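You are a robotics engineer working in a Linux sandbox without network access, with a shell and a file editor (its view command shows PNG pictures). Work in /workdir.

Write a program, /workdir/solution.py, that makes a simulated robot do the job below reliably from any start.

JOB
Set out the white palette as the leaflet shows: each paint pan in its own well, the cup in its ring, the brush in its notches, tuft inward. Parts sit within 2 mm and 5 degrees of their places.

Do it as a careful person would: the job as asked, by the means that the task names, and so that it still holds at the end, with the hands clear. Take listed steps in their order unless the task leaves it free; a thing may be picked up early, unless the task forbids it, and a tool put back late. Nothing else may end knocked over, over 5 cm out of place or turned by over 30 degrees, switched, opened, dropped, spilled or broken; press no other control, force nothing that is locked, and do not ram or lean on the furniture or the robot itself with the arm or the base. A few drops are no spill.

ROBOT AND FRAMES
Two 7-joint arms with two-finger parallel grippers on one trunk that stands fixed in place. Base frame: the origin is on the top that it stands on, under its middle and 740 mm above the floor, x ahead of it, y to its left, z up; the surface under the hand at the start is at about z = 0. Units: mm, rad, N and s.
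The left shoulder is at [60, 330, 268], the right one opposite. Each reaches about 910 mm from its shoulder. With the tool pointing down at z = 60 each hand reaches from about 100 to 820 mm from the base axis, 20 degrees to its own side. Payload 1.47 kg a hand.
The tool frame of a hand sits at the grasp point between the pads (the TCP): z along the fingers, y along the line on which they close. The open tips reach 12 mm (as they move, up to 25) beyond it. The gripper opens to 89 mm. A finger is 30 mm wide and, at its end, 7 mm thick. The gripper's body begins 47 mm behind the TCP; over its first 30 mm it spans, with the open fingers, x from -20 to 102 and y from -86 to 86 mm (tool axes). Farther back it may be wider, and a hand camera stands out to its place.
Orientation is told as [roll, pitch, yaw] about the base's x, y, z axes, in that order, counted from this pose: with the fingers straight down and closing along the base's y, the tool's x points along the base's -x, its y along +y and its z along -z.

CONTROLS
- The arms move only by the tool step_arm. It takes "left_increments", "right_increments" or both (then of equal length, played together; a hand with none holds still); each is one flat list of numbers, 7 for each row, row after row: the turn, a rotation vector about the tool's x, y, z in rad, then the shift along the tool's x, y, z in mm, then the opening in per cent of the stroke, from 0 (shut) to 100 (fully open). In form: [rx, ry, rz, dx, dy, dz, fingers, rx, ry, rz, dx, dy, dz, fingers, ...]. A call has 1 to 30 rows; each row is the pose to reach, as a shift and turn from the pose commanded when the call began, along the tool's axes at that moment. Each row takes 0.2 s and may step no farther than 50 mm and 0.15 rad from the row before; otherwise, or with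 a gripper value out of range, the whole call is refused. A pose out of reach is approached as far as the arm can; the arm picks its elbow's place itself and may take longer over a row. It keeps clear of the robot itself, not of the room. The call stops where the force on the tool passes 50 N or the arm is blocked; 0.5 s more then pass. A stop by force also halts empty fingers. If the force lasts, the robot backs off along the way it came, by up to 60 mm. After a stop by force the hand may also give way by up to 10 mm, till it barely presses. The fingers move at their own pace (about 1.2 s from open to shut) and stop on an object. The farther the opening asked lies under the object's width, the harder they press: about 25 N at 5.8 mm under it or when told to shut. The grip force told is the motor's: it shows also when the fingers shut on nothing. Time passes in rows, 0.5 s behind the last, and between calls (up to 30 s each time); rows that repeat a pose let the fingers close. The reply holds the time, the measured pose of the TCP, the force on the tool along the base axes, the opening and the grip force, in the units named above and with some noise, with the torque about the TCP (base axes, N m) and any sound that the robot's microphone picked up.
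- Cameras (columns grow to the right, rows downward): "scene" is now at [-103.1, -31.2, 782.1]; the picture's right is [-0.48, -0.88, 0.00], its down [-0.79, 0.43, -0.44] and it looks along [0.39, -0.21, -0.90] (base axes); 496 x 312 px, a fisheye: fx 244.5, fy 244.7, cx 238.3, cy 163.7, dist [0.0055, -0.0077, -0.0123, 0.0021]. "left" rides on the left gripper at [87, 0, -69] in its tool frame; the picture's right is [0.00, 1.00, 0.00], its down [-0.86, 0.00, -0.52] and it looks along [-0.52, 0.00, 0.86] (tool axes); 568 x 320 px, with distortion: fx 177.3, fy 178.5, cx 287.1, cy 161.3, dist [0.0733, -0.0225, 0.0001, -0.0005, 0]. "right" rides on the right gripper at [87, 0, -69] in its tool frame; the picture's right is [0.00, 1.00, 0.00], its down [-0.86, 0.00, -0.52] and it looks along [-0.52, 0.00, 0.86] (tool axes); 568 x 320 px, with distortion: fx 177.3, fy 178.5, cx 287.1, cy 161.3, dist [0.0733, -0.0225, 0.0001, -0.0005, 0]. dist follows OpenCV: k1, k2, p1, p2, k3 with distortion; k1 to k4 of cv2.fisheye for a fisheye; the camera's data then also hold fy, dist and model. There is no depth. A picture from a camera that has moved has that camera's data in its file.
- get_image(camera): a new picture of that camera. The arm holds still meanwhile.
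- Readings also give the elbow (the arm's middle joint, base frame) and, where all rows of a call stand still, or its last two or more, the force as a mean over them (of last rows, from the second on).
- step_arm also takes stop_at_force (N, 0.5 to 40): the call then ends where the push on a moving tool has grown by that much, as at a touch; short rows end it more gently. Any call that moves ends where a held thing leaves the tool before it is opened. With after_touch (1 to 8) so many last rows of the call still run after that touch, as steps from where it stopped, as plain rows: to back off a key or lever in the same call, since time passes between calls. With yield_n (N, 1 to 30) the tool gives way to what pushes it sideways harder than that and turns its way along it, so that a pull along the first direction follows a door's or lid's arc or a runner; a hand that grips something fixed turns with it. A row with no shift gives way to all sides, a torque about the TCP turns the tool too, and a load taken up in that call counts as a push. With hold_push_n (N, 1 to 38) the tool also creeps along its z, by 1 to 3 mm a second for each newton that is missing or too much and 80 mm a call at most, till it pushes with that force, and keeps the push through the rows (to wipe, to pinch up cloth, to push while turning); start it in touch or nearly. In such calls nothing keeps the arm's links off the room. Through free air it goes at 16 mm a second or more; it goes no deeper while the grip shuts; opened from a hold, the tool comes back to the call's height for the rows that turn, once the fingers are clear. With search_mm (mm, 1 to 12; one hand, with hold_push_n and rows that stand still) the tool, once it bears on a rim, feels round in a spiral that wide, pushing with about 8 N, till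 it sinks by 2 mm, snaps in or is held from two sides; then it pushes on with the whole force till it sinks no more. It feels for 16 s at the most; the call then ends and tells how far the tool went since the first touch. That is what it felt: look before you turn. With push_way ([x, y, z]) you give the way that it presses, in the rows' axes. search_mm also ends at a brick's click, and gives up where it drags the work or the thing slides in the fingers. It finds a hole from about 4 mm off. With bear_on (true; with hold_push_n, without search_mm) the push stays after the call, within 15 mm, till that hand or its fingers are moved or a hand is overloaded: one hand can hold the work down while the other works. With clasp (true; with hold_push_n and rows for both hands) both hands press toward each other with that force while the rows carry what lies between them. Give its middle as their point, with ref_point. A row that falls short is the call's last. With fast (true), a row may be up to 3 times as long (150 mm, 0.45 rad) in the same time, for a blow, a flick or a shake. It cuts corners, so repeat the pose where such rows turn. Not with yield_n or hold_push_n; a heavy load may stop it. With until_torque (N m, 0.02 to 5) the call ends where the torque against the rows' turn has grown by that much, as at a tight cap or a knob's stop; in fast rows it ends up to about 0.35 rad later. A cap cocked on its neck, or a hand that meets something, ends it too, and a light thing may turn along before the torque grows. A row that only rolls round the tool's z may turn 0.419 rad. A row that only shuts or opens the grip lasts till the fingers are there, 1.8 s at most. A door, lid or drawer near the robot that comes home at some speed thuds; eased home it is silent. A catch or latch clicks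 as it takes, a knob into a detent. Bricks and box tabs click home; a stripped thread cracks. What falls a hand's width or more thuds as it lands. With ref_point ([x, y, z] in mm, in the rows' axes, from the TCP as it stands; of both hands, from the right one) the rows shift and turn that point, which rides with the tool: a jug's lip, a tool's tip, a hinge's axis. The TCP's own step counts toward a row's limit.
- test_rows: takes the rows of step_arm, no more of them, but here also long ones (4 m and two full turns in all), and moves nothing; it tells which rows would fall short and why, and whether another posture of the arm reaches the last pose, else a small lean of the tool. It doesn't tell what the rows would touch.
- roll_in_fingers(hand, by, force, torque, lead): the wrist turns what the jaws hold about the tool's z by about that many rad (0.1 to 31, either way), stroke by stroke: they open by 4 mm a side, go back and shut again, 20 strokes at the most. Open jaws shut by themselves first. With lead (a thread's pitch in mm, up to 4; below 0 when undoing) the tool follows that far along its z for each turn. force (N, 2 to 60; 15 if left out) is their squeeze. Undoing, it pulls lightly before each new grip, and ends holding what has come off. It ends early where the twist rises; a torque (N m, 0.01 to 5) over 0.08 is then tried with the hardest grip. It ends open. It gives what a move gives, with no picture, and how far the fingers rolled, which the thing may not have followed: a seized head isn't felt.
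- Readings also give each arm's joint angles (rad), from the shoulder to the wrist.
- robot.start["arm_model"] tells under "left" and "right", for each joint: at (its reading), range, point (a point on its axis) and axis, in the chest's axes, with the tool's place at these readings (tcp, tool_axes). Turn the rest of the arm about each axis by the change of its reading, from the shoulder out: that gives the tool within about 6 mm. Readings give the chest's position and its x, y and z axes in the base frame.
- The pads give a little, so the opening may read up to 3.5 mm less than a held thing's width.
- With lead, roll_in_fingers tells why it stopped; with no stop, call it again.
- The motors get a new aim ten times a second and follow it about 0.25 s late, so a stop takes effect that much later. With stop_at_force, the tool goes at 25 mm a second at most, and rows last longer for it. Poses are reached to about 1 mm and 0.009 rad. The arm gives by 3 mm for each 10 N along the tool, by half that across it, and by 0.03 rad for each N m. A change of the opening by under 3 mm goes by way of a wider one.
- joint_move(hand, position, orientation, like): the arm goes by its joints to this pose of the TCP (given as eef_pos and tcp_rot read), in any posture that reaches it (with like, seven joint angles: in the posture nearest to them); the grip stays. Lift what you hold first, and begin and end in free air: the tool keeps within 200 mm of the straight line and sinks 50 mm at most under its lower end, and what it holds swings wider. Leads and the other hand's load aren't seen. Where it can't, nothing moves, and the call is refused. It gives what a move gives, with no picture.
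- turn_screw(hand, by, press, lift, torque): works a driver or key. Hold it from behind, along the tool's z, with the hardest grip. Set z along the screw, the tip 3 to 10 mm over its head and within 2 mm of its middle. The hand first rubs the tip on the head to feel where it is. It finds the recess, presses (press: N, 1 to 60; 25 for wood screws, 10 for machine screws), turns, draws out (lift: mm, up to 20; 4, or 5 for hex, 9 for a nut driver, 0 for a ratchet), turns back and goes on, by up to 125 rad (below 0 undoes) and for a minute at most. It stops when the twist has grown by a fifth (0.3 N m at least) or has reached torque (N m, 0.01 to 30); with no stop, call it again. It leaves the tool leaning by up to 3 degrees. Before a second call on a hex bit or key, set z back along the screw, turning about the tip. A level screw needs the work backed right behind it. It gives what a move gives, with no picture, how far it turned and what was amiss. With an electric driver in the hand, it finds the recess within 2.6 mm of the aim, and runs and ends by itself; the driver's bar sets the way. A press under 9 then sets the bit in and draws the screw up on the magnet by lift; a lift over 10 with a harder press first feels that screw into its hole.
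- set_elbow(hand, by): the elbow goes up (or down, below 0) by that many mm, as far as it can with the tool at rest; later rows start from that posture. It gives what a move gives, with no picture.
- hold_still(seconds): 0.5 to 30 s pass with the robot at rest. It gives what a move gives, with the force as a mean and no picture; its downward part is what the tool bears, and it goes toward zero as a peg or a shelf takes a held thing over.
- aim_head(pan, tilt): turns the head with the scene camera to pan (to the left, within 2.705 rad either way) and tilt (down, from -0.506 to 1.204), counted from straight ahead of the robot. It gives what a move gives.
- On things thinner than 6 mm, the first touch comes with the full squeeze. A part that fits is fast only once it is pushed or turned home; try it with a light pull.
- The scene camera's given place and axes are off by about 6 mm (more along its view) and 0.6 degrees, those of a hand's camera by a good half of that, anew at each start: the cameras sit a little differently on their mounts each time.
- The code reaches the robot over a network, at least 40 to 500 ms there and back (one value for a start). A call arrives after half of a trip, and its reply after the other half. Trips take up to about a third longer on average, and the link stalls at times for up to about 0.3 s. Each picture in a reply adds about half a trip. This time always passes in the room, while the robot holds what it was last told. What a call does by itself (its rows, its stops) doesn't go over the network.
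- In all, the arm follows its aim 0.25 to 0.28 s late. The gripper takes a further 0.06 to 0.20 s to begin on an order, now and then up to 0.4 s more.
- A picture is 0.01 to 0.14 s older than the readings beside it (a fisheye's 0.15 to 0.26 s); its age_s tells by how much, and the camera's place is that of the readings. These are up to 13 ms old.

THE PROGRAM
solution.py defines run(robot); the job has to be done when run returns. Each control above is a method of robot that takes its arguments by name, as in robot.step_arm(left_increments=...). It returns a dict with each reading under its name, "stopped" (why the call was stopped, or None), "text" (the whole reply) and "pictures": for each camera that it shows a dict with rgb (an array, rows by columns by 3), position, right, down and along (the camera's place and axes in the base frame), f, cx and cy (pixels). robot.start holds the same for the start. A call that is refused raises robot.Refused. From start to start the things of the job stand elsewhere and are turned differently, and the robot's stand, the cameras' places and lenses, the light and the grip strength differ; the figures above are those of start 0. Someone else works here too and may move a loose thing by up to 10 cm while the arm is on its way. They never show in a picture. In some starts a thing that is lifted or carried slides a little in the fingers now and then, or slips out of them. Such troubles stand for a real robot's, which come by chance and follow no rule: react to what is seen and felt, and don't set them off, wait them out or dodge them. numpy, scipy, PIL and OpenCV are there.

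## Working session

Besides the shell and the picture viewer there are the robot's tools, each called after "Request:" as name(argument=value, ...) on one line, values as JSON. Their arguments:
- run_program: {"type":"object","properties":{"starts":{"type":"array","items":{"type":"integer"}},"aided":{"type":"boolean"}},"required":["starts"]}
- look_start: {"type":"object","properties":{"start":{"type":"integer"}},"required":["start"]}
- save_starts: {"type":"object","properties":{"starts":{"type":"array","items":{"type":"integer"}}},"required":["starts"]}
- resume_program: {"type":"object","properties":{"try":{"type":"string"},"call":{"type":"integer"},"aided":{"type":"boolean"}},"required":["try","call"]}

Start 0 reads:
clock: 0.0
left_eef_pos: [526.6, 72.0, 264.2]
left_tcp_rot: [0.0, 0.0, 0.0]
left_ft_force: [0.2, -0.7, 0.0]
left_moment: [-0.01, 0.0, 0.01]
left_gripper_width: 88.6
left_grip_force: 0.1
left_joint angles: [0.065, 0.216, 0.492, 1.696, -0.106, 1.255, -2.56]
left_elbow: [166.6, 297.4, 544.0]
right_eef_pos: [467.5, -471.8, 321.1]
right_tcp_rot: [0.0, 0.0, 0.002]
right_ft_force: [0.1, 0.8, 0.5]
right_moment: [-0.01, -0.02, 0.0]
right_gripper_width: 89.0
right_grip_force: 0.1
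right_joint angles: [-1.14, -0.225, 0.719, 1.948, 0.15, 1.365, 2.677]
right_elbow: [76.8, -292.6, 561.6]
chest position: [-0.0, 0.0, 267.9]
chest axes: [[1.0, 0.0004, 0.0], [-0.0004, 1.0, 0.0], [0.0, 0.0, 1.0]]
head pan, tilt: [-0.501, 1.112]
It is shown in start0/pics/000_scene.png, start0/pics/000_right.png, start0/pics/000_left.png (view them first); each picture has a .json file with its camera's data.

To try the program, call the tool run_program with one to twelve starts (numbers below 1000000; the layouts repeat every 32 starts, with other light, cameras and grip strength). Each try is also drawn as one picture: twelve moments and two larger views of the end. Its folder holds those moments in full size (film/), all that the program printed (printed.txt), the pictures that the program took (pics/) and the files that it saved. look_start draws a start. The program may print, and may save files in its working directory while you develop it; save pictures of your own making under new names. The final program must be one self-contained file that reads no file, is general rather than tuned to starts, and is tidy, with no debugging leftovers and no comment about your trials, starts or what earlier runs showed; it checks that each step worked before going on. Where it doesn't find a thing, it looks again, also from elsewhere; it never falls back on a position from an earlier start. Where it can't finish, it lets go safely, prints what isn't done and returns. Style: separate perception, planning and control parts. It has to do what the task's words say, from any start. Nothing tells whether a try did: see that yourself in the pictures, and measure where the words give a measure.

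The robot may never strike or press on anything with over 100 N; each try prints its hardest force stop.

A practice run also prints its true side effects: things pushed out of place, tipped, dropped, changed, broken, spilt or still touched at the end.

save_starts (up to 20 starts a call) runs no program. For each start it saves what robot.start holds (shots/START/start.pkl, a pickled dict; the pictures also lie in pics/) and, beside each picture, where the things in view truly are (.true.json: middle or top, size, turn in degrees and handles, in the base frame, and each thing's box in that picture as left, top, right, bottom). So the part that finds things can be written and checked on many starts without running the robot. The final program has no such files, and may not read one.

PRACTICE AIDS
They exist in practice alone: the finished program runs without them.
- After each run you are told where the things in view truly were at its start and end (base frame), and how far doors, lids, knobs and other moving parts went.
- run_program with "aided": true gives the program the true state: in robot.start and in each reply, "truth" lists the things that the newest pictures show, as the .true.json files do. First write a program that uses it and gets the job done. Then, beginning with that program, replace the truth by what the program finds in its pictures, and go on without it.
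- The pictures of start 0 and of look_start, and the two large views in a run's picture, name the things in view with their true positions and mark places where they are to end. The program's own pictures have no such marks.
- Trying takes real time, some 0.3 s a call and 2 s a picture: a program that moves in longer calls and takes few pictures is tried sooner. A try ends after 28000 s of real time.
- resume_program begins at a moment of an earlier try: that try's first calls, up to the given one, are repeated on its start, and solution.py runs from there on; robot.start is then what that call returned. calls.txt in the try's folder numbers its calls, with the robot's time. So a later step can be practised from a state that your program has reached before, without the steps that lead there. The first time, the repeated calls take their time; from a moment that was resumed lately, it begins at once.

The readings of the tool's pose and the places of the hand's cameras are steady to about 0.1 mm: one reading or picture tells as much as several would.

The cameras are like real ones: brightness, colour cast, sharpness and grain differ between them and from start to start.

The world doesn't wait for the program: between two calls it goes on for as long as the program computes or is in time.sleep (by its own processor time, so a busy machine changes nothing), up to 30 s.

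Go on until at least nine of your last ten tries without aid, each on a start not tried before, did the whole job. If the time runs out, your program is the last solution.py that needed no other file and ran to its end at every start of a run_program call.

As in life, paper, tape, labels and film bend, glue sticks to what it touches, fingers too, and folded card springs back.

```bash
cd /workdir; ls -laR . | head -60; cat start0/pics/*.json; nproc; python3 -c "import cv2, scipy, numpy; print(cv2.__version__, scipy.__version__, numpy.__version__)"; pip list 2>/dev/null
```

```text
.:
total 16
drwxr-xr-x  4 agent agent 4096 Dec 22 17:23 .
drwxr-xr-x 22 root  root  4096 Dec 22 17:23 ..
drwxr-xr-x  2 agent agent 4096 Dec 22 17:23 pics
drwxr-xr-x  3 agent agent 4096 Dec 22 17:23 start0

./pics:
total 8
drwxr-xr-x 2 agent agent 4096 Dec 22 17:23 .
drwxr-xr-x 4 agent agent 4096 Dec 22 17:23 ..

./start0:
total 12
drwxr-xr-x 3 agent agent 4096 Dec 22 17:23 .
drwxr-xr-x 4 agent agent 4096 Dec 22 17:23 ..
drwxr-xr-x 2 agent agent 4096 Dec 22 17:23 pics

./start0/pics:
total 708
drwxr-xr-x 2 agent agent   4096 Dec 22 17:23 .
drwxr-xr-x 3 agent agent   4096 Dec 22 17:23 ..
-rw-r--r-- 1 agent agent    268 Jan  1  1970 000_left.json
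-rw-r--r-- 1 agent agent 230761 Jan  1  1970 000_left.png
-rw-r--r-- 1 agent agent    272 Jan  1  1970 000_right.json
-rw-r--r-- 1 agent agent 240144 Jan  1  1970 000_right.png
-rw-r--r-- 1 agent agent    272 Jan  1  1970 000_scene.json
-rw-r--r-- 1 agent agent 228614 Jan  1  1970 000_scene.png
{"position": [439.5, 72.0, 333.1], "right": [-0.0009, 1.0, -0.0004], "down": [0.856, 0.001, 0.5169], "along": [0.5169, 0.0002, -0.856], "f": 177.3, "cx": 287.1, "cy": 161.3, "fy": 178.5, "dist": [0.0733, -0.0225, 0.0001, -0.0005, 0], "model": "radial", "age_s": 0.043}{"position": [380.1, -472.4, 390.6], "right": [-0.0013, 1.0, -0.0005], "down": [0.8556, 0.0014, 0.5177], "along": [0.5177, 0.0003, -0.8556], "f": 177.3, "cx": 287.1, "cy": 161.3, "fy": 178.5, "dist": [0.0733, -0.0225, 0.0001, -0.0005, 0], "model": "radial", "age_s": 0.03}{"position": [-103.1, -31.2, 782.1], "right": [-0.48, -0.8773, 0.0], "down": [-0.7865, 0.4304, -0.4429], "along": [0.3886, -0.2126, -0.8966], "f": 244.5, "cx": 238.3, "cy": 163.7, "fy": 244.7, "dist": [0.0055, -0.0077, -0.0123, 0.0021], "model": "fisheye", "age_s": 0.198}2
4.12.0 1.16.1 2.3.5
```

View /workdir/start0/pics/000_scene.png

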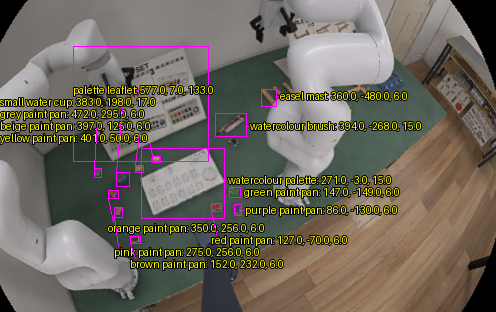

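View /workdir/start0/pics/000_right.png

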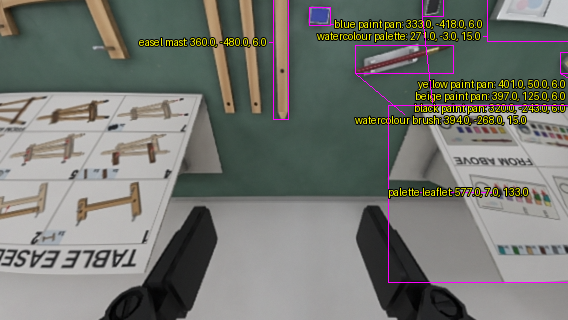

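View /workdir/start0/pics/000_left.png

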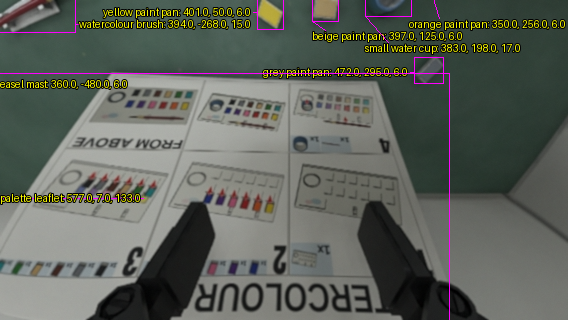

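Request:
save_starts(starts=[0,1,2,3,4,5,6,7,8,9,10,11,12,13,14,15])

```text
shots/0: start.pkl, pics/000_scene.true.json, pics/000_right.true.json, pics/000_left.true.json
shots/1: start.pkl, pics/000_scene.true.json, pics/000_right.true.json, pics/000_left.true.json
shots/2: start.pkl, pics/000_scene.true.json, pics/000_right.true.json, pics/000_left.true.json
shots/3: start.pkl, pics/000_scene.true.json, pics/000_right.true.json, pics/000_left.true.json
shots/4: start.pkl, pics/000_scene.true.json, pics/000_right.true.json, pics/000_left.true.json
shots/5: start.pkl, pics/000_scene.true.json, pics/000_right.true.json, pics/000_left.true.json
shots/6: start.pkl, pics/000_scene.true.json, pics/000_right.true.json, pics/000_left.true.json
shots/7: start.pkl, pics/000_scene.true.json, pics/000_right.true.json, pics/000_left.true.json
shots/8: start.pkl, pics/000_scene.true.json, pics/000_right.true.json, pics/000_left.true.json
shots/9: start.pkl, pics/000_scene.true.json, pics/000_right.true.json, pics/000_left.true.json
shots/10: start.pkl, pics/000_scene.true.json, pics/000_right.true.json, pics/000_left.true.json
shots/11: start.pkl, pics/000_scene.true.json, pics/000_right.true.json, pics/000_left.true.json
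shots/12: start.pkl, pics/000_scene.true.json, pics/000_right.true.json, pics/000_left.true.json
shots/13: start.pkl, pics/000_scene.true.json, pics/000_right.true.json, pics/000_left.true.json
shots/14: start.pkl, pics/000_scene.true.json, pics/000_right.true.json, pics/000_left.true.json
shots/15: start.pkl, pics/000_scene.true.json, pics/000_right.true.json, pics/000_left.true.json
```

Request:
look_start(start=1)

```text
clock: 0.0
left_eef_pos: [435.7, 156.0, 299.2]
left_tcp_rot: [0.0, 0.0, 0.0]
left_ft_force: [0.2, -0.1, 0.8]
left_moment: [0.0, -0.01, 0.01]
left_gripper_width: 88.7
left_grip_force: 0.0
left_joint angles: [0.698, -0.227, -0.237, 2.068, -0.054, 1.295, -2.66]
left_elbow: [57.5, 350.5, 562.8]
right_eef_pos: [427.7, -265.2, 263.5]
right_tcp_rot: [0.0, 0.0, 0.0]
right_ft_force: [0.4, -1.1, 0.6]
right_moment: [-0.01, -0.02, 0.03]
right_gripper_width: 88.6
right_grip_force: 0.1
right_joint angles: [1.468, -0.778, -0.991, 2.243, -0.635, 1.428, -2.396]
right_elbow: [83.6, -518.7, 496.7]
chest position: [-0.1, -0.1, 268.0]
chest axes: [[1.0, 0.0004, 0.0], [-0.0004, 1.0, 0.0], [0.0, 0.0, 1.0]]
head pan, tilt: [0.302, 1.176]
pictures: runs/002_start1/pics/000_scene.png, runs/002_start1/pics/000_right.png, runs/002_start1/pics/000_left.png
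```

```bash
cd /workdir; ls shots/0 shots/0/pics; cat shots/0/pics/000_scene.true.json; echo; python3 -c "
import pickle
d=pickle.load(open('shots/0/start.pkl','rb'))
for k,v in d.items():
    if k=='pictures':
        for c,p in v.items(): print(c,{a:(b if a!='rgb' else b.shape) for a,b in p.items()})
    else: print(k,repr(v))
"
```

```text
shots/0:
pics
start.pkl

shots/0/pics:
000_left.json
000_left.png
000_left.true.json
000_right.json
000_right.png
000_right.true.json
000_scene.json
000_scene.png
000_scene.true.json
{"time_s": 0.0, "things": [{"name": "watercolour palette", "centre": [271.0, -3.0, 15.0], "size": [270.0, 150.0, 30.0], "yaw": -91.0, "tilt": 0, "foot_top_z": [0.0, 30.0], "box": [141, 148, 224, 218]}, {"name": "yellow paint pan", "centre": [401.0, 50.0, 6.0], "size": [19.0, 30.0, 11.0], "yaw": -28.0, "tilt": 0, "foot_top_z": [0.0, 11.0], "box": [152, 156, 160, 162]}, {"name": "orange paint pan", "centre": [350.0, 256.0, 6.0], "size": [19.0, 30.0, 11.0], "yaw": -49.0, "tilt": 0, "foot_top_z": [0.0, 11.0], "box": [108, 190, 118, 198]}, {"name": "red paint pan", "centre": [127.0, -70.0, 6.0], "size": [19.0, 30.0, 11.0], "yaw": 164.0, "tilt": 0, "foot_top_z": [0.0, 11.0], "box": [211, 203, 221, 211]}, {"name": "pink paint pan", "centre": [275.0, 256.0, 6.0], "size": [19.0, 30.0, 11.0], "yaw": 58.0, "tilt": 0, "foot_top_z": [0.0, 11.0], "box": [114, 207, 122, 217]}, {"name": "purple paint pan", "centre": [86.0, -130.0, 6.0], "size": [19.0, 30.0, 11.0], "yaw": 52.0, "tilt": 0, "foot_top_z": [0.0, 11.0], "box": [234, 204, 241, 215]}, {"name": "blue paint pan", "centre": [333.0, -418.0, 6.0], "size": [19.0, 30.0, 11.0], "yaw": -3.0, "tilt": 0, "foot_top_z": [0.0, 11.0]}, {"name": "green paint pan", "centre": [147.0, -149.0, 6.0], "size": [19.0, 30.0, 11.0],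 "yaw": -63.0, "tilt": 0, "foot_top_z": [0.0, 11.0], "box": [229, 187, 240, 197]}, {"name": "beige paint pan", "centre": [397.0, 125.0, 6.0], "size": [19.0, 30.0, 11.0], "yaw": 175.0, "tilt": 0, "foot_top_z": [0.0, 11.0], "box": [135, 165, 143, 172]}, {"name": "brown paint pan", "centre": [152.0, 232.0, 6.0], "size": [19.0, 30.0, 11.0], "yaw": 166.0, "tilt": 0, "foot_top_z": [0.0, 11.0], "box": [130, 236, 140, 243]}, {"name": "grey paint pan", "centre": [472.0, 295.0, 6.0], "size": [19.0, 30.0, 11.0], "yaw": -125.0, "tilt": 0, "foot_top_z": [0.0, 11.0], "box": [94, 168, 101, 177]}, {"name": "black paint pan", "centre": [320.0, -243.0, 6.0], "size": [19.0, 30.0, 11.0], "yaw": -81.0, "tilt": 0, "foot_top_z": [0.0, 11.0]}, {"name": "small water cup", "centre": [383.0, 198.0, 17.0], "size": [40.0, 40.0, 34.0], "yaw": -172.0, "tilt": 0, "foot_top_z": [0.0, 34.0], "box": [116, 172, 129, 186]}, {"name": "watercolour brush", "centre": [394.0, -268.0, 15.0], "size": [9.0, 9.0, 159.0], "yaw": 13.0, "tilt": 90, "foot_top_z": [10.0, 21.0], "box": [215, 113, 246, 136]}, {"name": "palette leaflet", "centre": [577.0, 7.0, 133.0], "size": [420.0, 193.0, 265.0], "yaw": -91.0, "tilt": 0, "foot_top_z": [0.0, 265.0], "box": [73, 46, 208, 161]}, {"name": "easel mast", "centre": [360.0, -480.0, 6.0], "size": [280.0, 20.0, 12.0], "yaw": 0.0, "tilt": 0, "foot_top_z": [0.0, 12.0], "box": [261, 89, 276, 106]}]}
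stopped None
text 'clock: 0.0\nleft_eef_pos: [526.6, 72.0, 264.2]\nleft_tcp_rot: [0.0, 0.0, 0.0]\nleft_ft_force: [0.2, -0.7, 0.0]\nleft_moment: [-0.01, 0.0, 0.01]\nleft_gripper_width: 88.6\nleft_grip_force: 0.1\nleft_joint angles: [0.065, 0.216, 0.492, 1.696, -0.106, 1.255, -2.56]\nleft_elbow: [166.6, 297.4, 544.0]\nright_eef_pos: [467.5, -471.8, 321.1]\nright_tcp_rot: [0.0, 0.0, 0.002]\nright_ft_force: [0.1, 0.8, 0.5]\nright_moment: [-0.01, -0.02, 0.0]\nright_gripper_width: 89.0\nright_grip_force: 0.1\nright_joint angles: [-1.14, -0.225, 0.719, 1.948, 0.15, 1.365, 2.677]\nright_elbow: [76.8, -292.6, 561.6]\nchest position: [-0.0, 0.0, 267.9]\nchest axes: [[1.0, 0.0004, 0.0], [-0.0004, 1.0, 0.0], [0.0, 0.0, 1.0]]\nhead pan, tilt: [-0.501, 1.112]'
clock 0.0
left_eef_pos [526.6, 72.0, 264.2]
left_tcp_rot [0.0, 0.0, 0.0]
left_ft_force [0.2, -0.7, 0.0]
left_moment [-0.01, 0.0, 0.01]
left_gripper_width 88.6
left_grip_force 0.1
left_joint angles [0.065, 0.216, 0.492, 1.696, -0.106, 1.255, -2.56]
left_elbow [166.6, 297.4, 544.0]
right_eef_pos [467.5, -471.8, 321.1]
right_tcp_rot [0.0, 0.0, 0.002]
right_ft_force [0.1, 0.8, 0.5]
right_moment [-0.01, -0.02, 0.0]
right_gripper_width 89.0
right_grip_force 0.1
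right_joint angles [-1.14, -0.225, 0.719, 1.948, 0.15, 1.365, 2.677]
right_elbow [76.8, -292.6, 561.6]
chest position [-0.0, 0.0, 267.9]
chest axes [[1.0, 0.0004, 0.0], [-0.0004, 1.0, 0.0], [0.0, 0.0, 1.0]]
head pan, tilt [-0.501, 1.112]
scene {'position': array([-103.1,  -31.2,  782.1]), 'right': array([-0.48  , -0.8773,  0.    ]), 'down': array([-0.7865,  0.4304, -0.4429]), 'along': array([ 0.3886, -0.2126, -0.8966]), 'f': 244.5, 'cx': 238.3, 'cy': 163.7, 'fy': 244.7, 'dist': array([ 0.0055, -0.0077, -0.0123,  0.0021]), 'model': 'fisheye', 'age_s': 0.198, 'rgb': (312, 496, 3)}
right {'position': array([ 380.1, -472.4,  390.6]), 'right': array([-1.3e-03,  1.0e+00, -5.0e-04]), 'down': array([0.8556, 0.0014, 0.5177]), 'along': array([ 5.177e-01,  3.000e-04, -8.556e-01]), 'f': 177.3, 'cx': 287.1, 'cy': 161.3, 'fy': 178.5, 'dist': array([ 0.0733, -0.0225,  0.0001, -0.0005,  0.    ]), 'model': 'radial', 'age_s': 0.03, 'rgb': (320, 568, 3)}
left {'position': array([439.5,  72. , 333.1]), 'right': array([-9.e-04,  1.e+00, -4.e-04]), 'down': array([0.856 , 0.001 , 0.5169]), 'along': array([ 5.169e-01,  2.000e-04, -8.560e-01]), 'f': 177.3, 'cx': 287.1, 'cy': 161.3, 'fy': 178.5, 'dist': array([ 0.0733, -0.0225,  0.0001, -0.0005,  0.    ]), 'model': 'radial', 'age_s': 0.043, 'rgb': (320, 568, 3)}
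arm_model {'left': {'at': [0.06528, 0.21677, 0.49201, 1.69646, -0.10716, 1.25489, -2.5604], 'range': [[-3.05433, 3.05433], [-2.02458, 2.05949], [-3.05433, 3.05433], [-0.05236, 3.15905], [-3.05433, 3.05433], [-1.65806, 3.10669], [-3.05433, 3.05433]], 'point': [[60.0, 330.0, 0.0], [60.0, 330.0, 0.0], [122.9, 325.9, 286.2], [166.4, 298.2, 276.2], [463.1, 113.4, 243.1], [463.1, 113.4, 243.1], [526.7, 71.7, 146.1]], 'axis': [[0.0, 0.0, -1.0], [0.0652, 0.9979, 0.0], [-0.2147, 0.014, -0.9766], [0.5177, 0.8495, -0.1016], [-0.7947, 0.5215, 0.3106], [0.5486, 0.8361, 0.0], [0.0, 0.0001, 1.0]], 'slides': [False, False, False, False, False, False, False], 'tcp': [526.7, 71.7, -3.7], 'tool_axes': [[-1.0, -0.0005, 0.0], [-0.0005, 1.0, -0.0001], [0.0, -0.0001, -1.0]]}, 'right': {'at': [-1.14005, -0.22462, 0.7196, 1.94796, 0.15097, 1.36537, 2.67681], 'range': [[-3.05433, 3.05433], [-2.02458, 2.05949], [-3.05433, 3.05433], [-0.05236, 3.15905], [-3.05433, 3.05433], [-1.65806, 3.10669], [-3.05433, 3.05433]], 'point': [[60.0, -330.0, 0.0], [60.0, -330.0, 0.0], [32.8, -270.7, 285.7], [80.3, -291.2, 294.5], [399.3, -437.9, 299.9], [399.3, -437.9, 299.9], [467.4, -471.9, 202.9]], 'axis': [[0.0, 0.0, 1.0], [0.9087, 0.4176, 0.0], [-0.093, 0.2023, 0.9749], [0.4151, 0.8979, -0.1467], [0.8756, -0.4381, -0.2033], [0.4475, 0.8943, 0.0004], [0.0008, 0.0001, -1.0]], 'slides': [False, False, False, False, False, False, False], 'tcp': [467.5, -471.9, 53.1], 'tool_axes': [[-1.0, -0.0008, -0.0008], [-0.0008, 1.0, 0.0001], [0.0008, 0.0001, -1.0]]}}
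```

View /workdir/runs/002_start1/pics/000_scene.png

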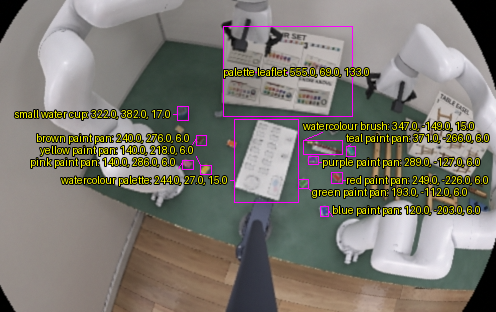

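```bash
cd /workdir; mkdir -p v; cat > dump.py <<'E'
import json,glob,sys,pickle
for s in map(int,sys.argv[1:]):
    th={}
    for f in glob.glob(f'shots/{s}/pics/*.true.json'):
        for t in json.load(open(f))['things']: th[t['name']]=t
    d=pickle.load(open(f'shots/{s}/start.pkl','rb'))
    print('==',s,d['left_eef_pos'],d['right_eef_pos'],d['head pan, tilt'],d['chest position'])
    print('; '.join(f"{n.replace(' paint pan','')} {[int(x) for x in t['centre']]} {int(t['yaw'])}"+('' if 'pan' in n else f" {t['size']}") for n,t in th.items()))
E
python3 dump.py $(seq 0 15)
python3 -c "
import cv2,numpy as np
for k in range(4):
    ims=[cv2.resize(cv2.imread(f'shots/{s}/pics/000_scene.png'),None,fx=2,fy=2,interpolation=cv2.INTER_CUBIC) for s in range(4*k,4*k+4)]
    cv2.imwrite(f'v/sc{k}.png',np.vstack([np.hstack(ims[:2]),np.hstack(ims[2:])]))
"
```

```text
== 0 [526.6, 72.0, 264.2] [467.5, -471.8, 321.1] [-0.501, 1.112] [-0.0, 0.0, 267.9]
watercolour palette [271, -3, 15] -91 [270.0, 150.0, 30.0]; yellow [401, 50, 6] -28; orange [350, 256, 6] -49; red [127, -70, 6] 164; pink [275, 256, 6] 58; purple [86, -130, 6] 52; blue [333, -418, 6] -3; green [147, -149, 6] -63; beige [397, 125, 6] 175; brown [152, 232, 6] 166; grey [472, 295, 6] -125; black [320, -243, 6] -81; small water cup [383, 198, 17] -172 [40.0, 40.0, 34.0]; watercolour brush [394, -268, 15] 13 [9.0, 9.0, 159.0]; palette leaflet [577, 7, 133] -91 [420.0, 193.0, 265.0]; easel mast [360, -480, 6] 0 [280.0, 20.0, 12.0]
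== 1 [435.7, 156.0, 299.2] [427.7, -265.2, 263.5] [0.302, 1.176] [-0.1, -0.1, 268.0]
watercolour palette [244, 27, 15] 179 [270.0, 150.0, 30.0]; yellow [140, 218, 6] -106; orange [259, 162, 6] 179; red [249, -226, 6] 147; pink [140, 286, 6] 168; purple [289, -127, 6] 9; blue [120, -203, 6] 121; teal [371, -266, 6] 135; green [193, -112, 6] -121; beige [257, 366, 6] 159; brown [240, 276, 6] -107; grey [363, 250, 6] -151; black [436, -188, 6] -129; small water cup [322, 382, 17] -94 [40.0, 40.0, 34.0]; watercolour brush [347, -149, 15] 0 [9.0, 9.0, 159.0]; palette leaflet [555, 69, 133] -79 [420.0, 193.0, 265.0]
== 2 [68.5, 730.3, 349.8] [385.5, 68.8, 310.5] [0.227, 1.201] [0.1, 0.1, 268.1]
watercolour palette [181, 549, 15] 79 [270.0, 150.0, 30.0]; yellow [355, 580, 6] 118; orange [338, 812, 6] 82; red [115, 217, 6] -69; pink [260, 858, 6] 38; purple [199, 146, 6] 56; blue [250, 354, 6] 24; teal [338, 64, 6] 77; green [305, 329, 6] -88; beige [473, 743, 6] -90; brown [379, 413, 6] 115; grey [377, 652, 6] -120; black [311, 147, 6] -74; small water cup [227, 747, 17] 149 [40.0, 40.0, 34.0]; watercolour brush [416, 248, 15] 4 [9.0, 9.0, 159.0]; easel mast [360, 20, 6] 0 [280.0, 20.0, 12.0]
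== 3 [387.5, 55.6, 286.5] [448.7, -300.8, 243.3] [-0.469, 1.026] [0.1, 0.0, 268.0]
watercolour palette [333, -8, 15] -89 [270.0, 150.0, 30.0]; yellow [526, 236, 6] -89; orange [318, 325, 6] 42; red [168, -2, 6] 14; pink [425, 227, 6] 85; purple [298, -200, 6] -129; teal [233, -397, 6] 31; green [173, -97, 6] -121; beige [314, 260, 6] -152; brown [248, 186, 6] -16; grey [309, 188, 6] 60; black [334, -289, 6] -81; small water cup [190, 230, 17] -19 [40.0, 40.0, 34.0]; watercolour brush [406, -254, 15] 12 [9.0, 9.0, 159.0]; brush rest [408, -268, 9] -78 [90.0, 28.0, 17.0]; palette leaflet [570, -88, 133] -85 [420.0, 193.0, 265.0]
== 4 [377.7, 103.5, 307.9] [387.9, -252.4, 299.5] [-0.291, 0.953] [0.1, -0.0, 267.9]
watercolour palette [286, -4, 15] -90 [270.0, 150.0, 30.0]; yellow [151, 287, 6] 13; orange [294, 170, 6] 68; red [420, 31, 6] 158; pink [307, 290, 6] 18; purple [300, -279, 6] -6; blue [502, -264, 6] -108; teal [109, -72, 6] 9; green [178, -170, 6] -96; beige [398, 199, 6] 125; brown [160, -105, 6] -145; grey [138, 29, 6] 47; black [232, -364, 6] -64; small water cup [68, 160, 17] 66 [40.0, 40.0, 34.0]; watercolour brush [383, -196, 15] 1 [9.0, 9.0, 159.0]; palette leaflet [554, 43, 133] -92 [420.0, 193.0, 265.0]
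== 5 [371.5, 124.1, 309.2] [382.0, -261.4, 317.1] [-0.028, 1.175] [-0.0, 0.0, 268.0]
watercolour palette [183, 91, 15] 84 [270.0, 150.0, 30.0]; yellow [370, 371, 6] 110; orange [189, 492, 6] 170; red [147, -265, 6] -23; pink [358, 495, 6] -11; purple [300, -291, 6] 162; blue [116, -90, 6] 158; teal [410, -135, 6] 98; green [174, -115, 6] -86; beige [331, 270, 6] -78; brown [348, 157, 6] -93; grey [332, 43, 6] 16; black [401, -257, 6] -101; small water cup [38, 205, 17] 21 [40.0, 40.0, 34.0]; watercolour brush [343, -81, 15] -12 [9.0, 9.0, 159.0]; palette leaflet [567, 148, 133] -87 [420.0, 193.0, 265.0]
== 6 [446.1, 122.9, 281.2] [348.7, -178.2, 347.0] [0.209, 0.998] [-0.0, -0.1, 267.9]
watercolour palette [276, 105, 15] 91 [270.0, 150.0, 30.0]; yellow [333, 485, 6] 57; orange [304, -76, 6] 116; red [263, -162, 6] 84; pink [153, 21, 6] 139; purple [433, -274, 6] -177; blue [357, -335, 6] -31; teal [213, -325, 6] -40; green [245, -85, 6] -77; beige [288, 396, 6] -3; brown [467, 369, 6] 95; grey [264, 339, 6] -118; black [188, -214, 6] -110; small water cup [222, 453, 17] 99 [40.0, 40.0, 34.0]; watercolour brush [366, -175, 15] 14 [9.0, 9.0, 159.0]; palette leaflet [546, 71, 133] -95 [420.0, 193.0, 265.0]
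== 7 [432.1, 166.4, 275.9] [439.3, -145.2, 275.5] [-0.168, 0.817] [-0.1, -0.0, 267.8]
watercolour palette [140, 116, 15] -89 [270.0, 150.0, 30.0]; yellow [174, 418, 6] -93; orange [283, 98, 6] 42; red [218, -182, 6] -94; pink [337, 251, 6] 70; purple [346, -170, 6] 89; blue [124, -62, 6] 37; teal [107, -193, 6] 114; green [268, -27, 6] -107; beige [402, 297, 6] -177; brown [287, 392, 6] -138; grey [367, 58, 6] 140; black [218, -241, 6] -68; small water cup [237, 523, 17] 104 [40.0, 40.0, 34.0]; watercolour brush [354, -52, 15] -35 [9.0, 9.0, 159.0]; palette leaflet [541, 130, 133] -87 [420.0, 193.0, 265.0]
== 8 [68.2, 730.4, 301.3] [387.5, 57.5, 333.8] [0.641, 1.014] [0.0, -0.1, 267.9]
watercolour palette [237, 487, 15] -177 [270.0, 150.0, 30.0]; yellow [48, 664, 6] 70; orange [417, 474, 6] 173; red [273, 210, 6] 154; pink [123, 654, 6] -67; purple [319, 264, 6] -20; blue [179, 224, 6] -80; teal [228, 354, 6] -158; green [181, 314, 6] -95; beige [33, 770, 6] 5; brown [200, 815, 6] -165; grey [389, 639, 6] 35; black [228, 153, 6] -123; small water cup [346, 782, 17] -145 [40.0, 40.0, 34.0]; watercolour brush [391, 288, 15] -9 [9.0, 9.0, 159.0]; easel mast [360, 20, 6] 0 [280.0, 20.0, 12.0]
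== 9 [386.2, 254.8, 343.2] [445.4, -125.3, 242.5] [0.185, 0.82] [-0.1, -0.1, 268.0]
watercolour palette [278, 82, 15] -93 [270.0, 150.0, 30.0]; yellow [124, 18, 6] -158; orange [213, 370, 6] -99; red [149, -256, 6] -173; pink [280, 286, 6] 50; purple [234, -286, 6] -162; blue [139, 119, 6] -152; teal [164, -94, 6] 75; green [288, -118, 6] -110; beige [227, 448, 6] -69; brown [108, 184, 6] -59; grey [163, 225, 6] 168; black [336, -176, 6] -58; small water cup [370, 290, 17] 177 [40.0, 40.0, 34.0]; watercolour brush [411, -103, 15] -5 [9.0, 9.0, 159.0]; brush rest [409, -118, 9] -95 [90.0, 28.0, 17.0]
== 10 [456.7, 75.2, 265.7] [418.0, -273.2, 336.3] [-0.347, 1.201] [0.2, -0.0, 268.0]
watercolour palette [254, 55, 15] -91 [270.0, 150.0, 30.0]; yellow [197, 234, 6] -83; orange [207, 290, 6] 37; red [227, -121, 6] 73; blue [38, -138, 6] 3; teal [292, -383, 6] 57; green [95, -52, 6] -111; beige [90, 189, 6] -119; brown [54, 120, 6] 29; black [236, -338, 6] -113; small water cup [310, 259, 17] 151 [40.0, 40.0, 34.0]; watercolour brush [312, -212, 15] 15 [9.0, 9.0, 159.0]; palette leaflet [480, 55, 133] -86 [420.0, 193.0, 265.0]; brush rest [316, -226, 9] -75 [90.0, 28.0, 17.0]; easel mast [310, -430, 6] 0 [280.0, 20.0, 12.0]; easel leg [304, -485, 6] 3 [12.0, 18.0, 266.0]
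== 11 [68.2, 730.5, 294.8] [454.2, 89.5, 272.9] [0.522, 0.976] [0.1, 0.1, 267.9]
watercolour palette [325, 483, 15] 93 [270.0, 150.0, 30.0]; yellow [155, 781, 6] 89; orange [104, 580, 6] -18; red [144, 142, 6] -27; pink [225, 787, 6] -174; purple [198, 356, 6] 10; blue [295, 244, 6] -91; teal [174, 525, 6] -27; green [124, 416, 6] -106; beige [166, 596, 6] -173; brown [122, 649, 6] 135; grey [411, 731, 6] -87; black [179, 217, 6] -104; small water cup [370, 674, 17] -136 [40.0, 40.0, 34.0]; watercolour brush [377, 191, 15] -3 [9.0, 9.0, 159.0]; easel mast [360, 20, 6] 0 [280.0, 20.0, 12.0]
== 12 [440.8, 141.0, 262.8] [371.9, -122.8, 317.5] [0.005, 1.199] [0.0, 0.1, 268.1]
watercolour palette [304, 90, 15] -97 [270.0, 150.0, 30.0]; yellow [443, 452, 6] 134; orange [229, 292, 6] 178; red [484, -160, 6] 63; purple [92, -177, 6] -20; blue [238, -151, 6] -90; teal [294, -154, 6] -58; green [329, -87, 6] -83; beige [345, 390, 6] -103; brown [306, 520, 6] 21; grey [359, 279, 6] -71; black [223, -268, 6] -80; small water cup [159, 202, 17] 35 [40.0, 40.0, 34.0]; watercolour brush [386, -177, 15] -8 [9.0, 9.0, 159.0]; palette leaflet [543, 135, 133] -95 [420.0, 193.0, 265.0]; brush rest [383, -191, 9] -98 [90.0, 28.0, 17.0]
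== 13 [443.2, 132.9, 265.5] [398.4, -235.6, 334.5] [-0.279, 0.808] [0.1, 0.1, 268.0]
watercolour palette [295, 30, 15] -90 [270.0, 150.0, 30.0]; yellow [292, 337, 6] 105; orange [405, 231, 6] -73; pink [433, 293, 6] -69; purple [301, -380, 6] -116; blue [170, -79, 6] -99; teal [470, -250, 6] 93; green [274, -198, 6] -101; beige [175, 122, 6] 18; brown [229, 348, 6] -51; grey [185, 31, 6] 97; black [313, -249, 6] -80; small water cup [430, 349, 17] 25 [40.0, 40.0, 34.0]; watercolour brush [378, -231, 15] -10 [9.0, 9.0, 159.0]; palette leaflet [572, 17, 133] -94 [420.0, 193.0, 265.0]; brush rest [375, -245, 9] -100 [90.0, 28.0, 17.0]
== 14 [462.8, -10.0, 312.3] [373.8, -273.2, 349.8] [-0.424, 1.002] [-0.2, -0.0, 268.1]
watercolour palette [330, -82, 15] 93 [270.0, 150.0, 30.0]; yellow [259, 217, 6] -66; orange [459, 276, 6] 82; red [205, -70, 6] 30; pink [215, 301, 6] 22; purple [189, -221, 6] -89; blue [309, -284, 6] 98; green [178, -326, 6] -84; beige [337, 264, 6] 150; brown [293, 114, 6] 151; grey [120, 170, 6] 53; black [431, -412, 6] -70; small water cup [424, 124, 17] 125 [40.0, 40.0, 34.0]; watercolour brush [369, -394, 15] -9 [9.0, 9.0, 159.0]; palette leaflet [557, -138, 133] -85 [420.0, 193.0, 265.0]; brush rest [366, -409, 9] -99 [90.0, 28.0, 17.0]
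== 15 [374.7, 113.3, 327.3] [412.4, -210.2, 291.9] [0.035, 1.201] [-0.0, 0.0, 267.9]
watercolour palette [294, 25, 15] -89 [270.0, 150.0, 30.0]; yellow [123, 51, 6] -126; orange [383, 376, 6] -26; red [112, -159, 6] 159; pink [283, 242, 6] 172; purple [357, -170, 6] -92; blue [110, -70, 6] 138; teal [176, 2, 6] 176; green [307, -160, 6] -106; beige [125, 204, 6] 39; brown [157, 301, 6] -28; grey [141, 119, 6] 27; black [262, -206, 6] -110; small water cup [502, 285, 17] -76 [40.0, 40.0, 34.0]; watercolour brush [414, -264, 15] 1 [9.0, 9.0, 159.0]; brush rest [413, -279, 9] -89 [90.0, 28.0, 17.0]
```

View /workdir/v/sc0.png

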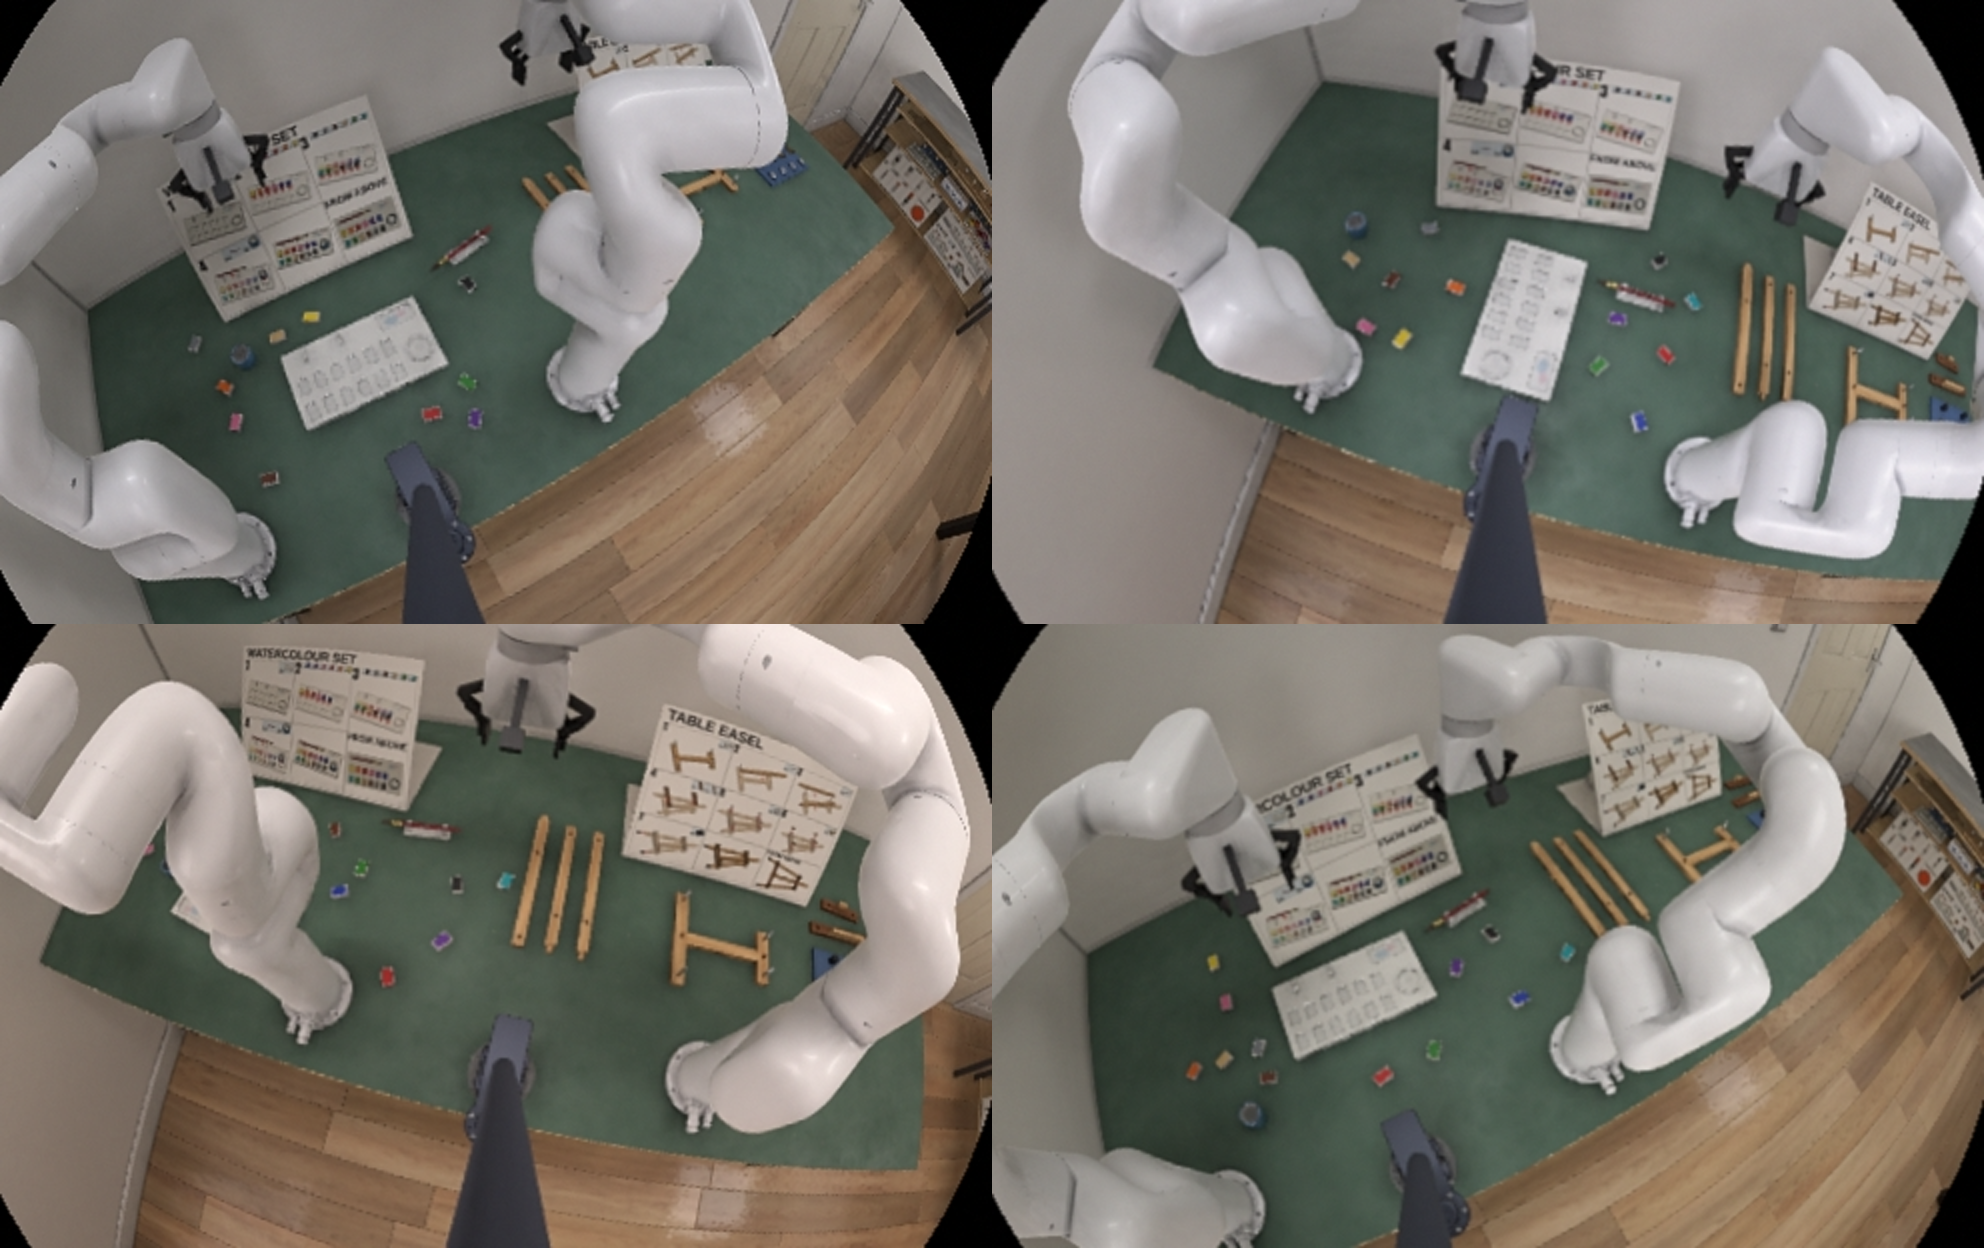

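View /workdir/v/sc1.png

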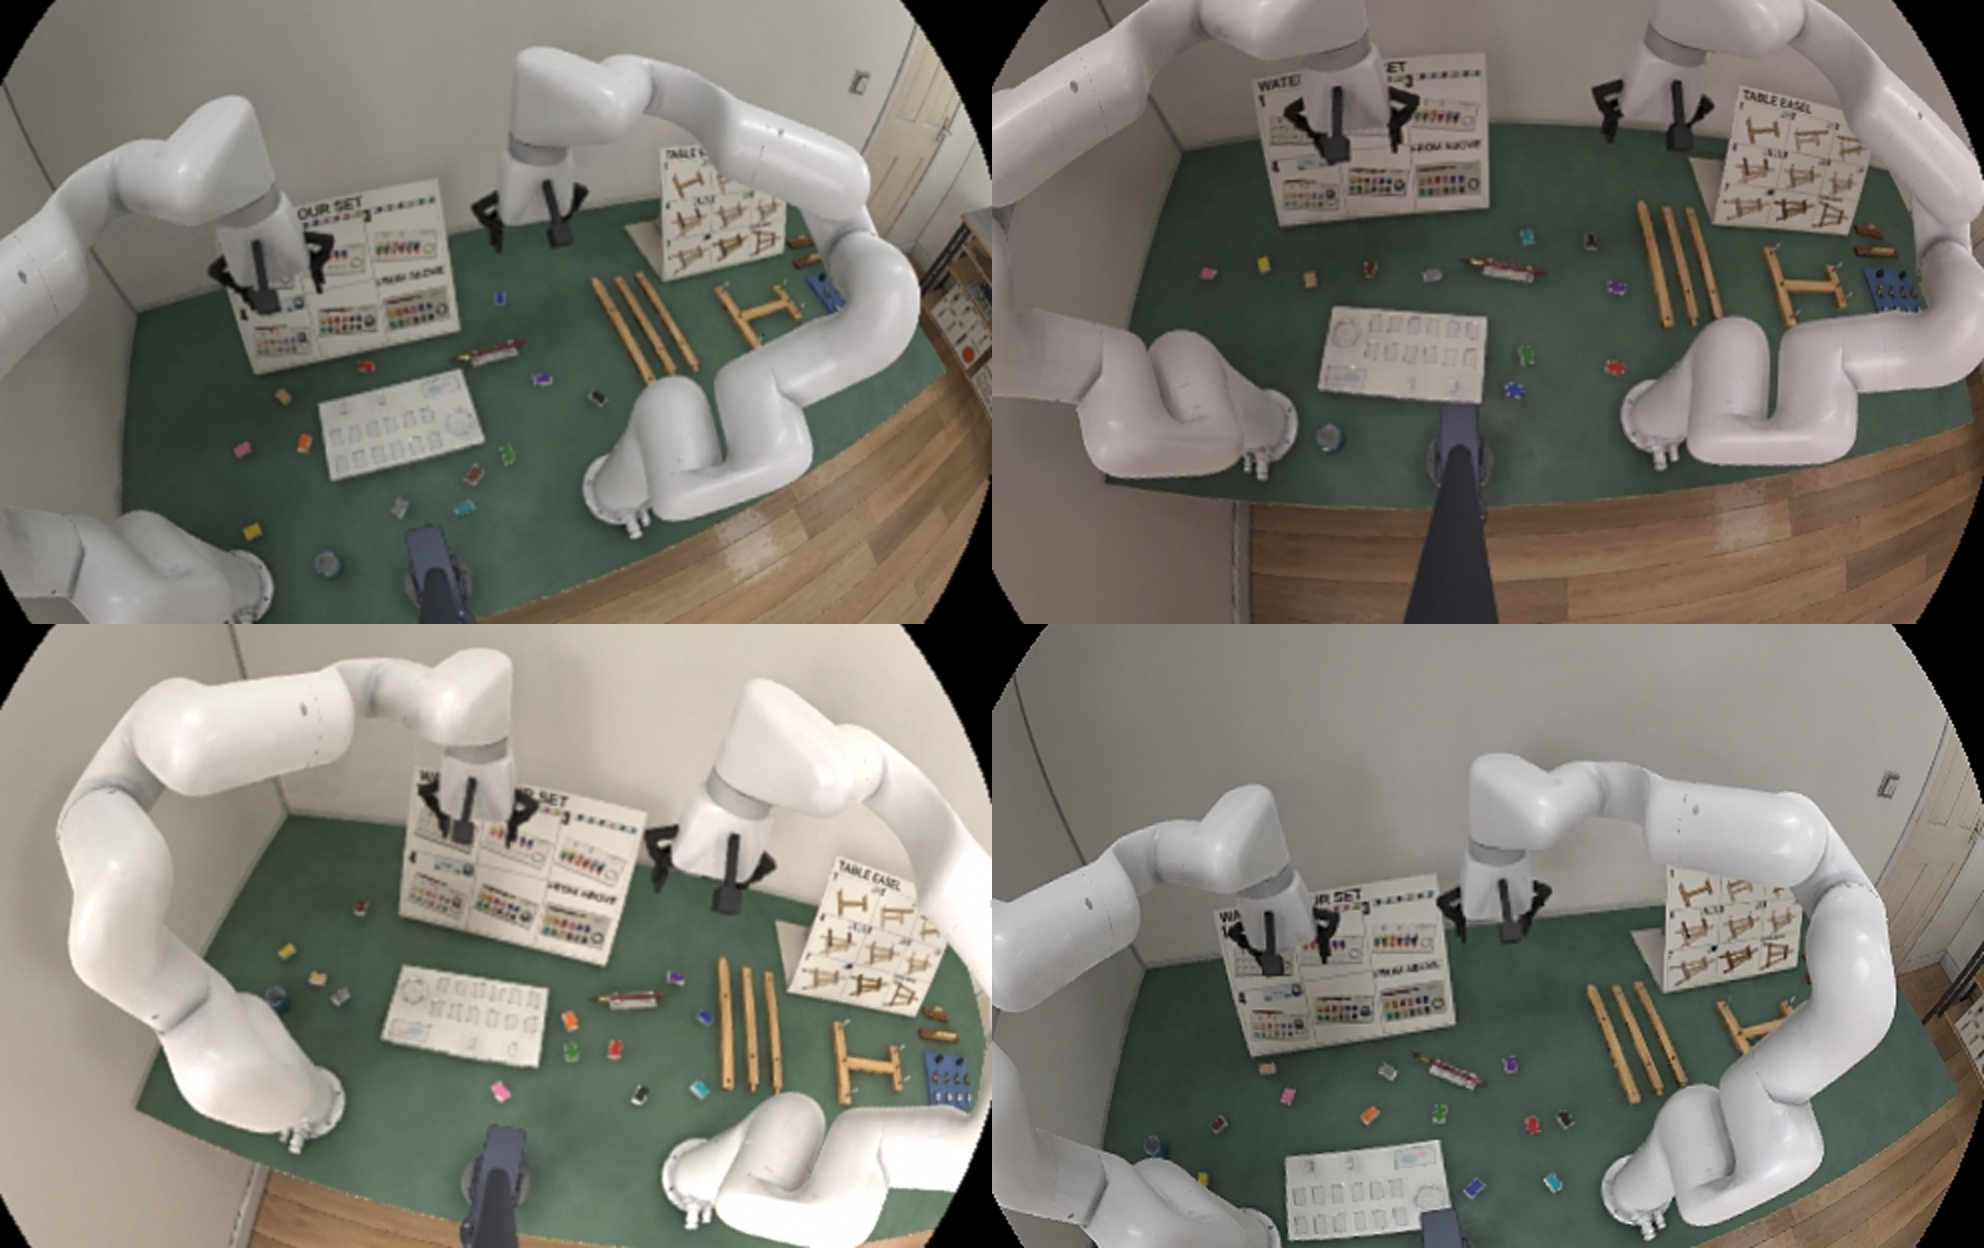

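```bash
cd /workdir; cat > base_explore.py <<'E'
import numpy as np, pickle, os, sys, time
from scipy.spatial.transform import Rotation as Rot
R0=np.diag([-1.,1,-1])
def rpy2R(r): return Rot.from_euler('xyz',r).as_matrix()@R0
def R2rpy(R): return Rot.from_matrix(R@R0).as_euler('xyz')
def Rd(yaw=0,tilt=0,roll=0):
    return Rot.from_euler('z',yaw,degrees=True).as_matrix()@Rot.from_euler('y',tilt,degrees=True).as_matrix()@Rot.from_euler('x',roll,degrees=True).as_matrix()@R0
class X:
    def __init__(s,robot):
        s.r=robot; s.last=robot.start; s.n=0; s.log=[]
        s.cmd={h:s.pose(h) for h in('left','right')}
        s.op={'left':100,'right':100}
        s.truth={}
        s.upd(robot.start)
    def upd(s,r):
        if 'left_eef_pos' in r: s.last=r
        tr=r.get('truth')
        if tr:
            if isinstance(tr,dict): tr=tr.get('things',tr)
            for t in tr: s.truth[t['name']]=t
    def pose(s,h): return np.array(s.last[h+'_eef_pos']),rpy2R(s.last[h+'_tcp_rot'])
    def move(s,h,p=None,R=None,op=None,step=45,rstep=.14,hold=0,**kw):
        p0,Ra=s.cmd[h]
        p=p0 if p is None else np.array(p,float); R=Ra if R is None else R
        if op is not None: s.op[h]=op
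        rv=Rot.from_matrix(Ra.T@R).as_rotvec(); d=Ra.T@(p-p0)
        n=int(max(1,np.ceil(np.linalg.norm(d)/step),np.ceil(np.linalg.norm(rv)/rstep)))
        if n+hold>30:
            s.move(h,(p+p0)/2,Ra@Rot.from_rotvec(rv/2).as_matrix(),op,step,rstep,**kw)
            return s.move(h,p,R,op,step,rstep,hold,**kw)
        rows=[]
        for i in list(range(1,n+1))+[n]*hold: rows+=list(rv*i/n)+list(d*i/n)+[s.op[h]]
        r=s.r.step_arm(**{h+'_increments':[float(x) for x in rows]},**kw); s.upd(r)
        s.cmd[h]=(p,R)
        pm,Rm=s.pose(h)
        print(h,'->',p.round(1),'err',(pm-p).round(1),Rot.from_matrix(Rm@R.T).as_rotvec().round(3),'F',r[h+'_ft_force'],'w',r[h+'_gripper_width'],r[h+'_grip_force'],'q',r[h+'_joint angles'],'t',r['clock'],r['stopped'],list(r.get('pictures',{})))
        if r['stopped'] or np.linalg.norm(pm-p)>5: print(r['text']); s.cmd[h]=(pm,Rm)
        return r
    def jm(s,h,p,R,like=None):
        kw={} if like is None else dict(like=like)
        r=s.r.joint_move(hand=h,position=[float(x) for x in p],orientation=[float(x) for x in R2rpy(R)],**kw); s.upd(r)
        s.cmd[h]=(np.array(p,float),R); print('jm',r['text'].replace('\n',' | ')); return r
    def pic(s,c,tag=''):
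        r=s.r.get_image(camera=c); s.upd(r)
        s.log.append(dict(tag=tag,cam=c,pic=r['pictures'][c],last={k:v for k,v in s.last.items() if k!='pictures'},truth=dict(s.truth)))
        pickle.dump(s.log,open('log.pkl','wb'))
        return r
def lookat(target,dist,yaw,elev):
    """tool pose whose camera looks at target from dist; elev=90 straight down"""
    R=Rd(yaw,elev-58.86)
    along=R@np.array([-.517,0,.856])
    return np.array(target,float)-along*dist-R@np.array([87,0,-69.]),R
E
cat base_explore.py > solution.py; cat >> solution.py <<'E'
def run(robot):
    print(os.getcwd(), os.path.exists('/workdir/base_explore.py'), dir(robot))
    x=X(robot)
    print(robot.start.get('truth'))
    x.move('left',[380,72,300])
    r=x.pic('left'); print(r.keys(), r['text'])
    # leaflet
    for y,z in[(100,190),(0,190),(-100,190),(-100,80),(0,80),(100,80)]:
        xx=480+97*z/265
        p,R=lookat([xx,y+7,z-15],190,0,40)
        x.move('left',p,R); x.pic('left','leaf')
    p,R=lookat([271,-3,10],250,0,90); x.move('left',p,R); x.pic('left','pal')
    p,R=lookat([271,-3,10],150,0,90); x.move('left',p,R); x.pic('left','pal')
    for y in(-80,0,80):
        x.move('left',[240,y,60],Rd()); x.pic('left','pal')
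        x.move('left',[330,y,60],Rd()); x.pic('left','pal')
    x.move('left',[383,198,70],Rd()); x.pic('left','cup')
    x.move('left',[350,256,40],Rd()); x.pic('left','orange')
    x.move('left',[350,256,200],Rd())
    x.move('right',[394,-268,200],Rd());x.pic('right','brush')
    x.move('right',[394,-268,60],Rd(13));x.pic('right','brush')
    x.move('right',[394,-268,60],Rd(103));x.pic('right','brush')
E
```

```text
(no output)
```

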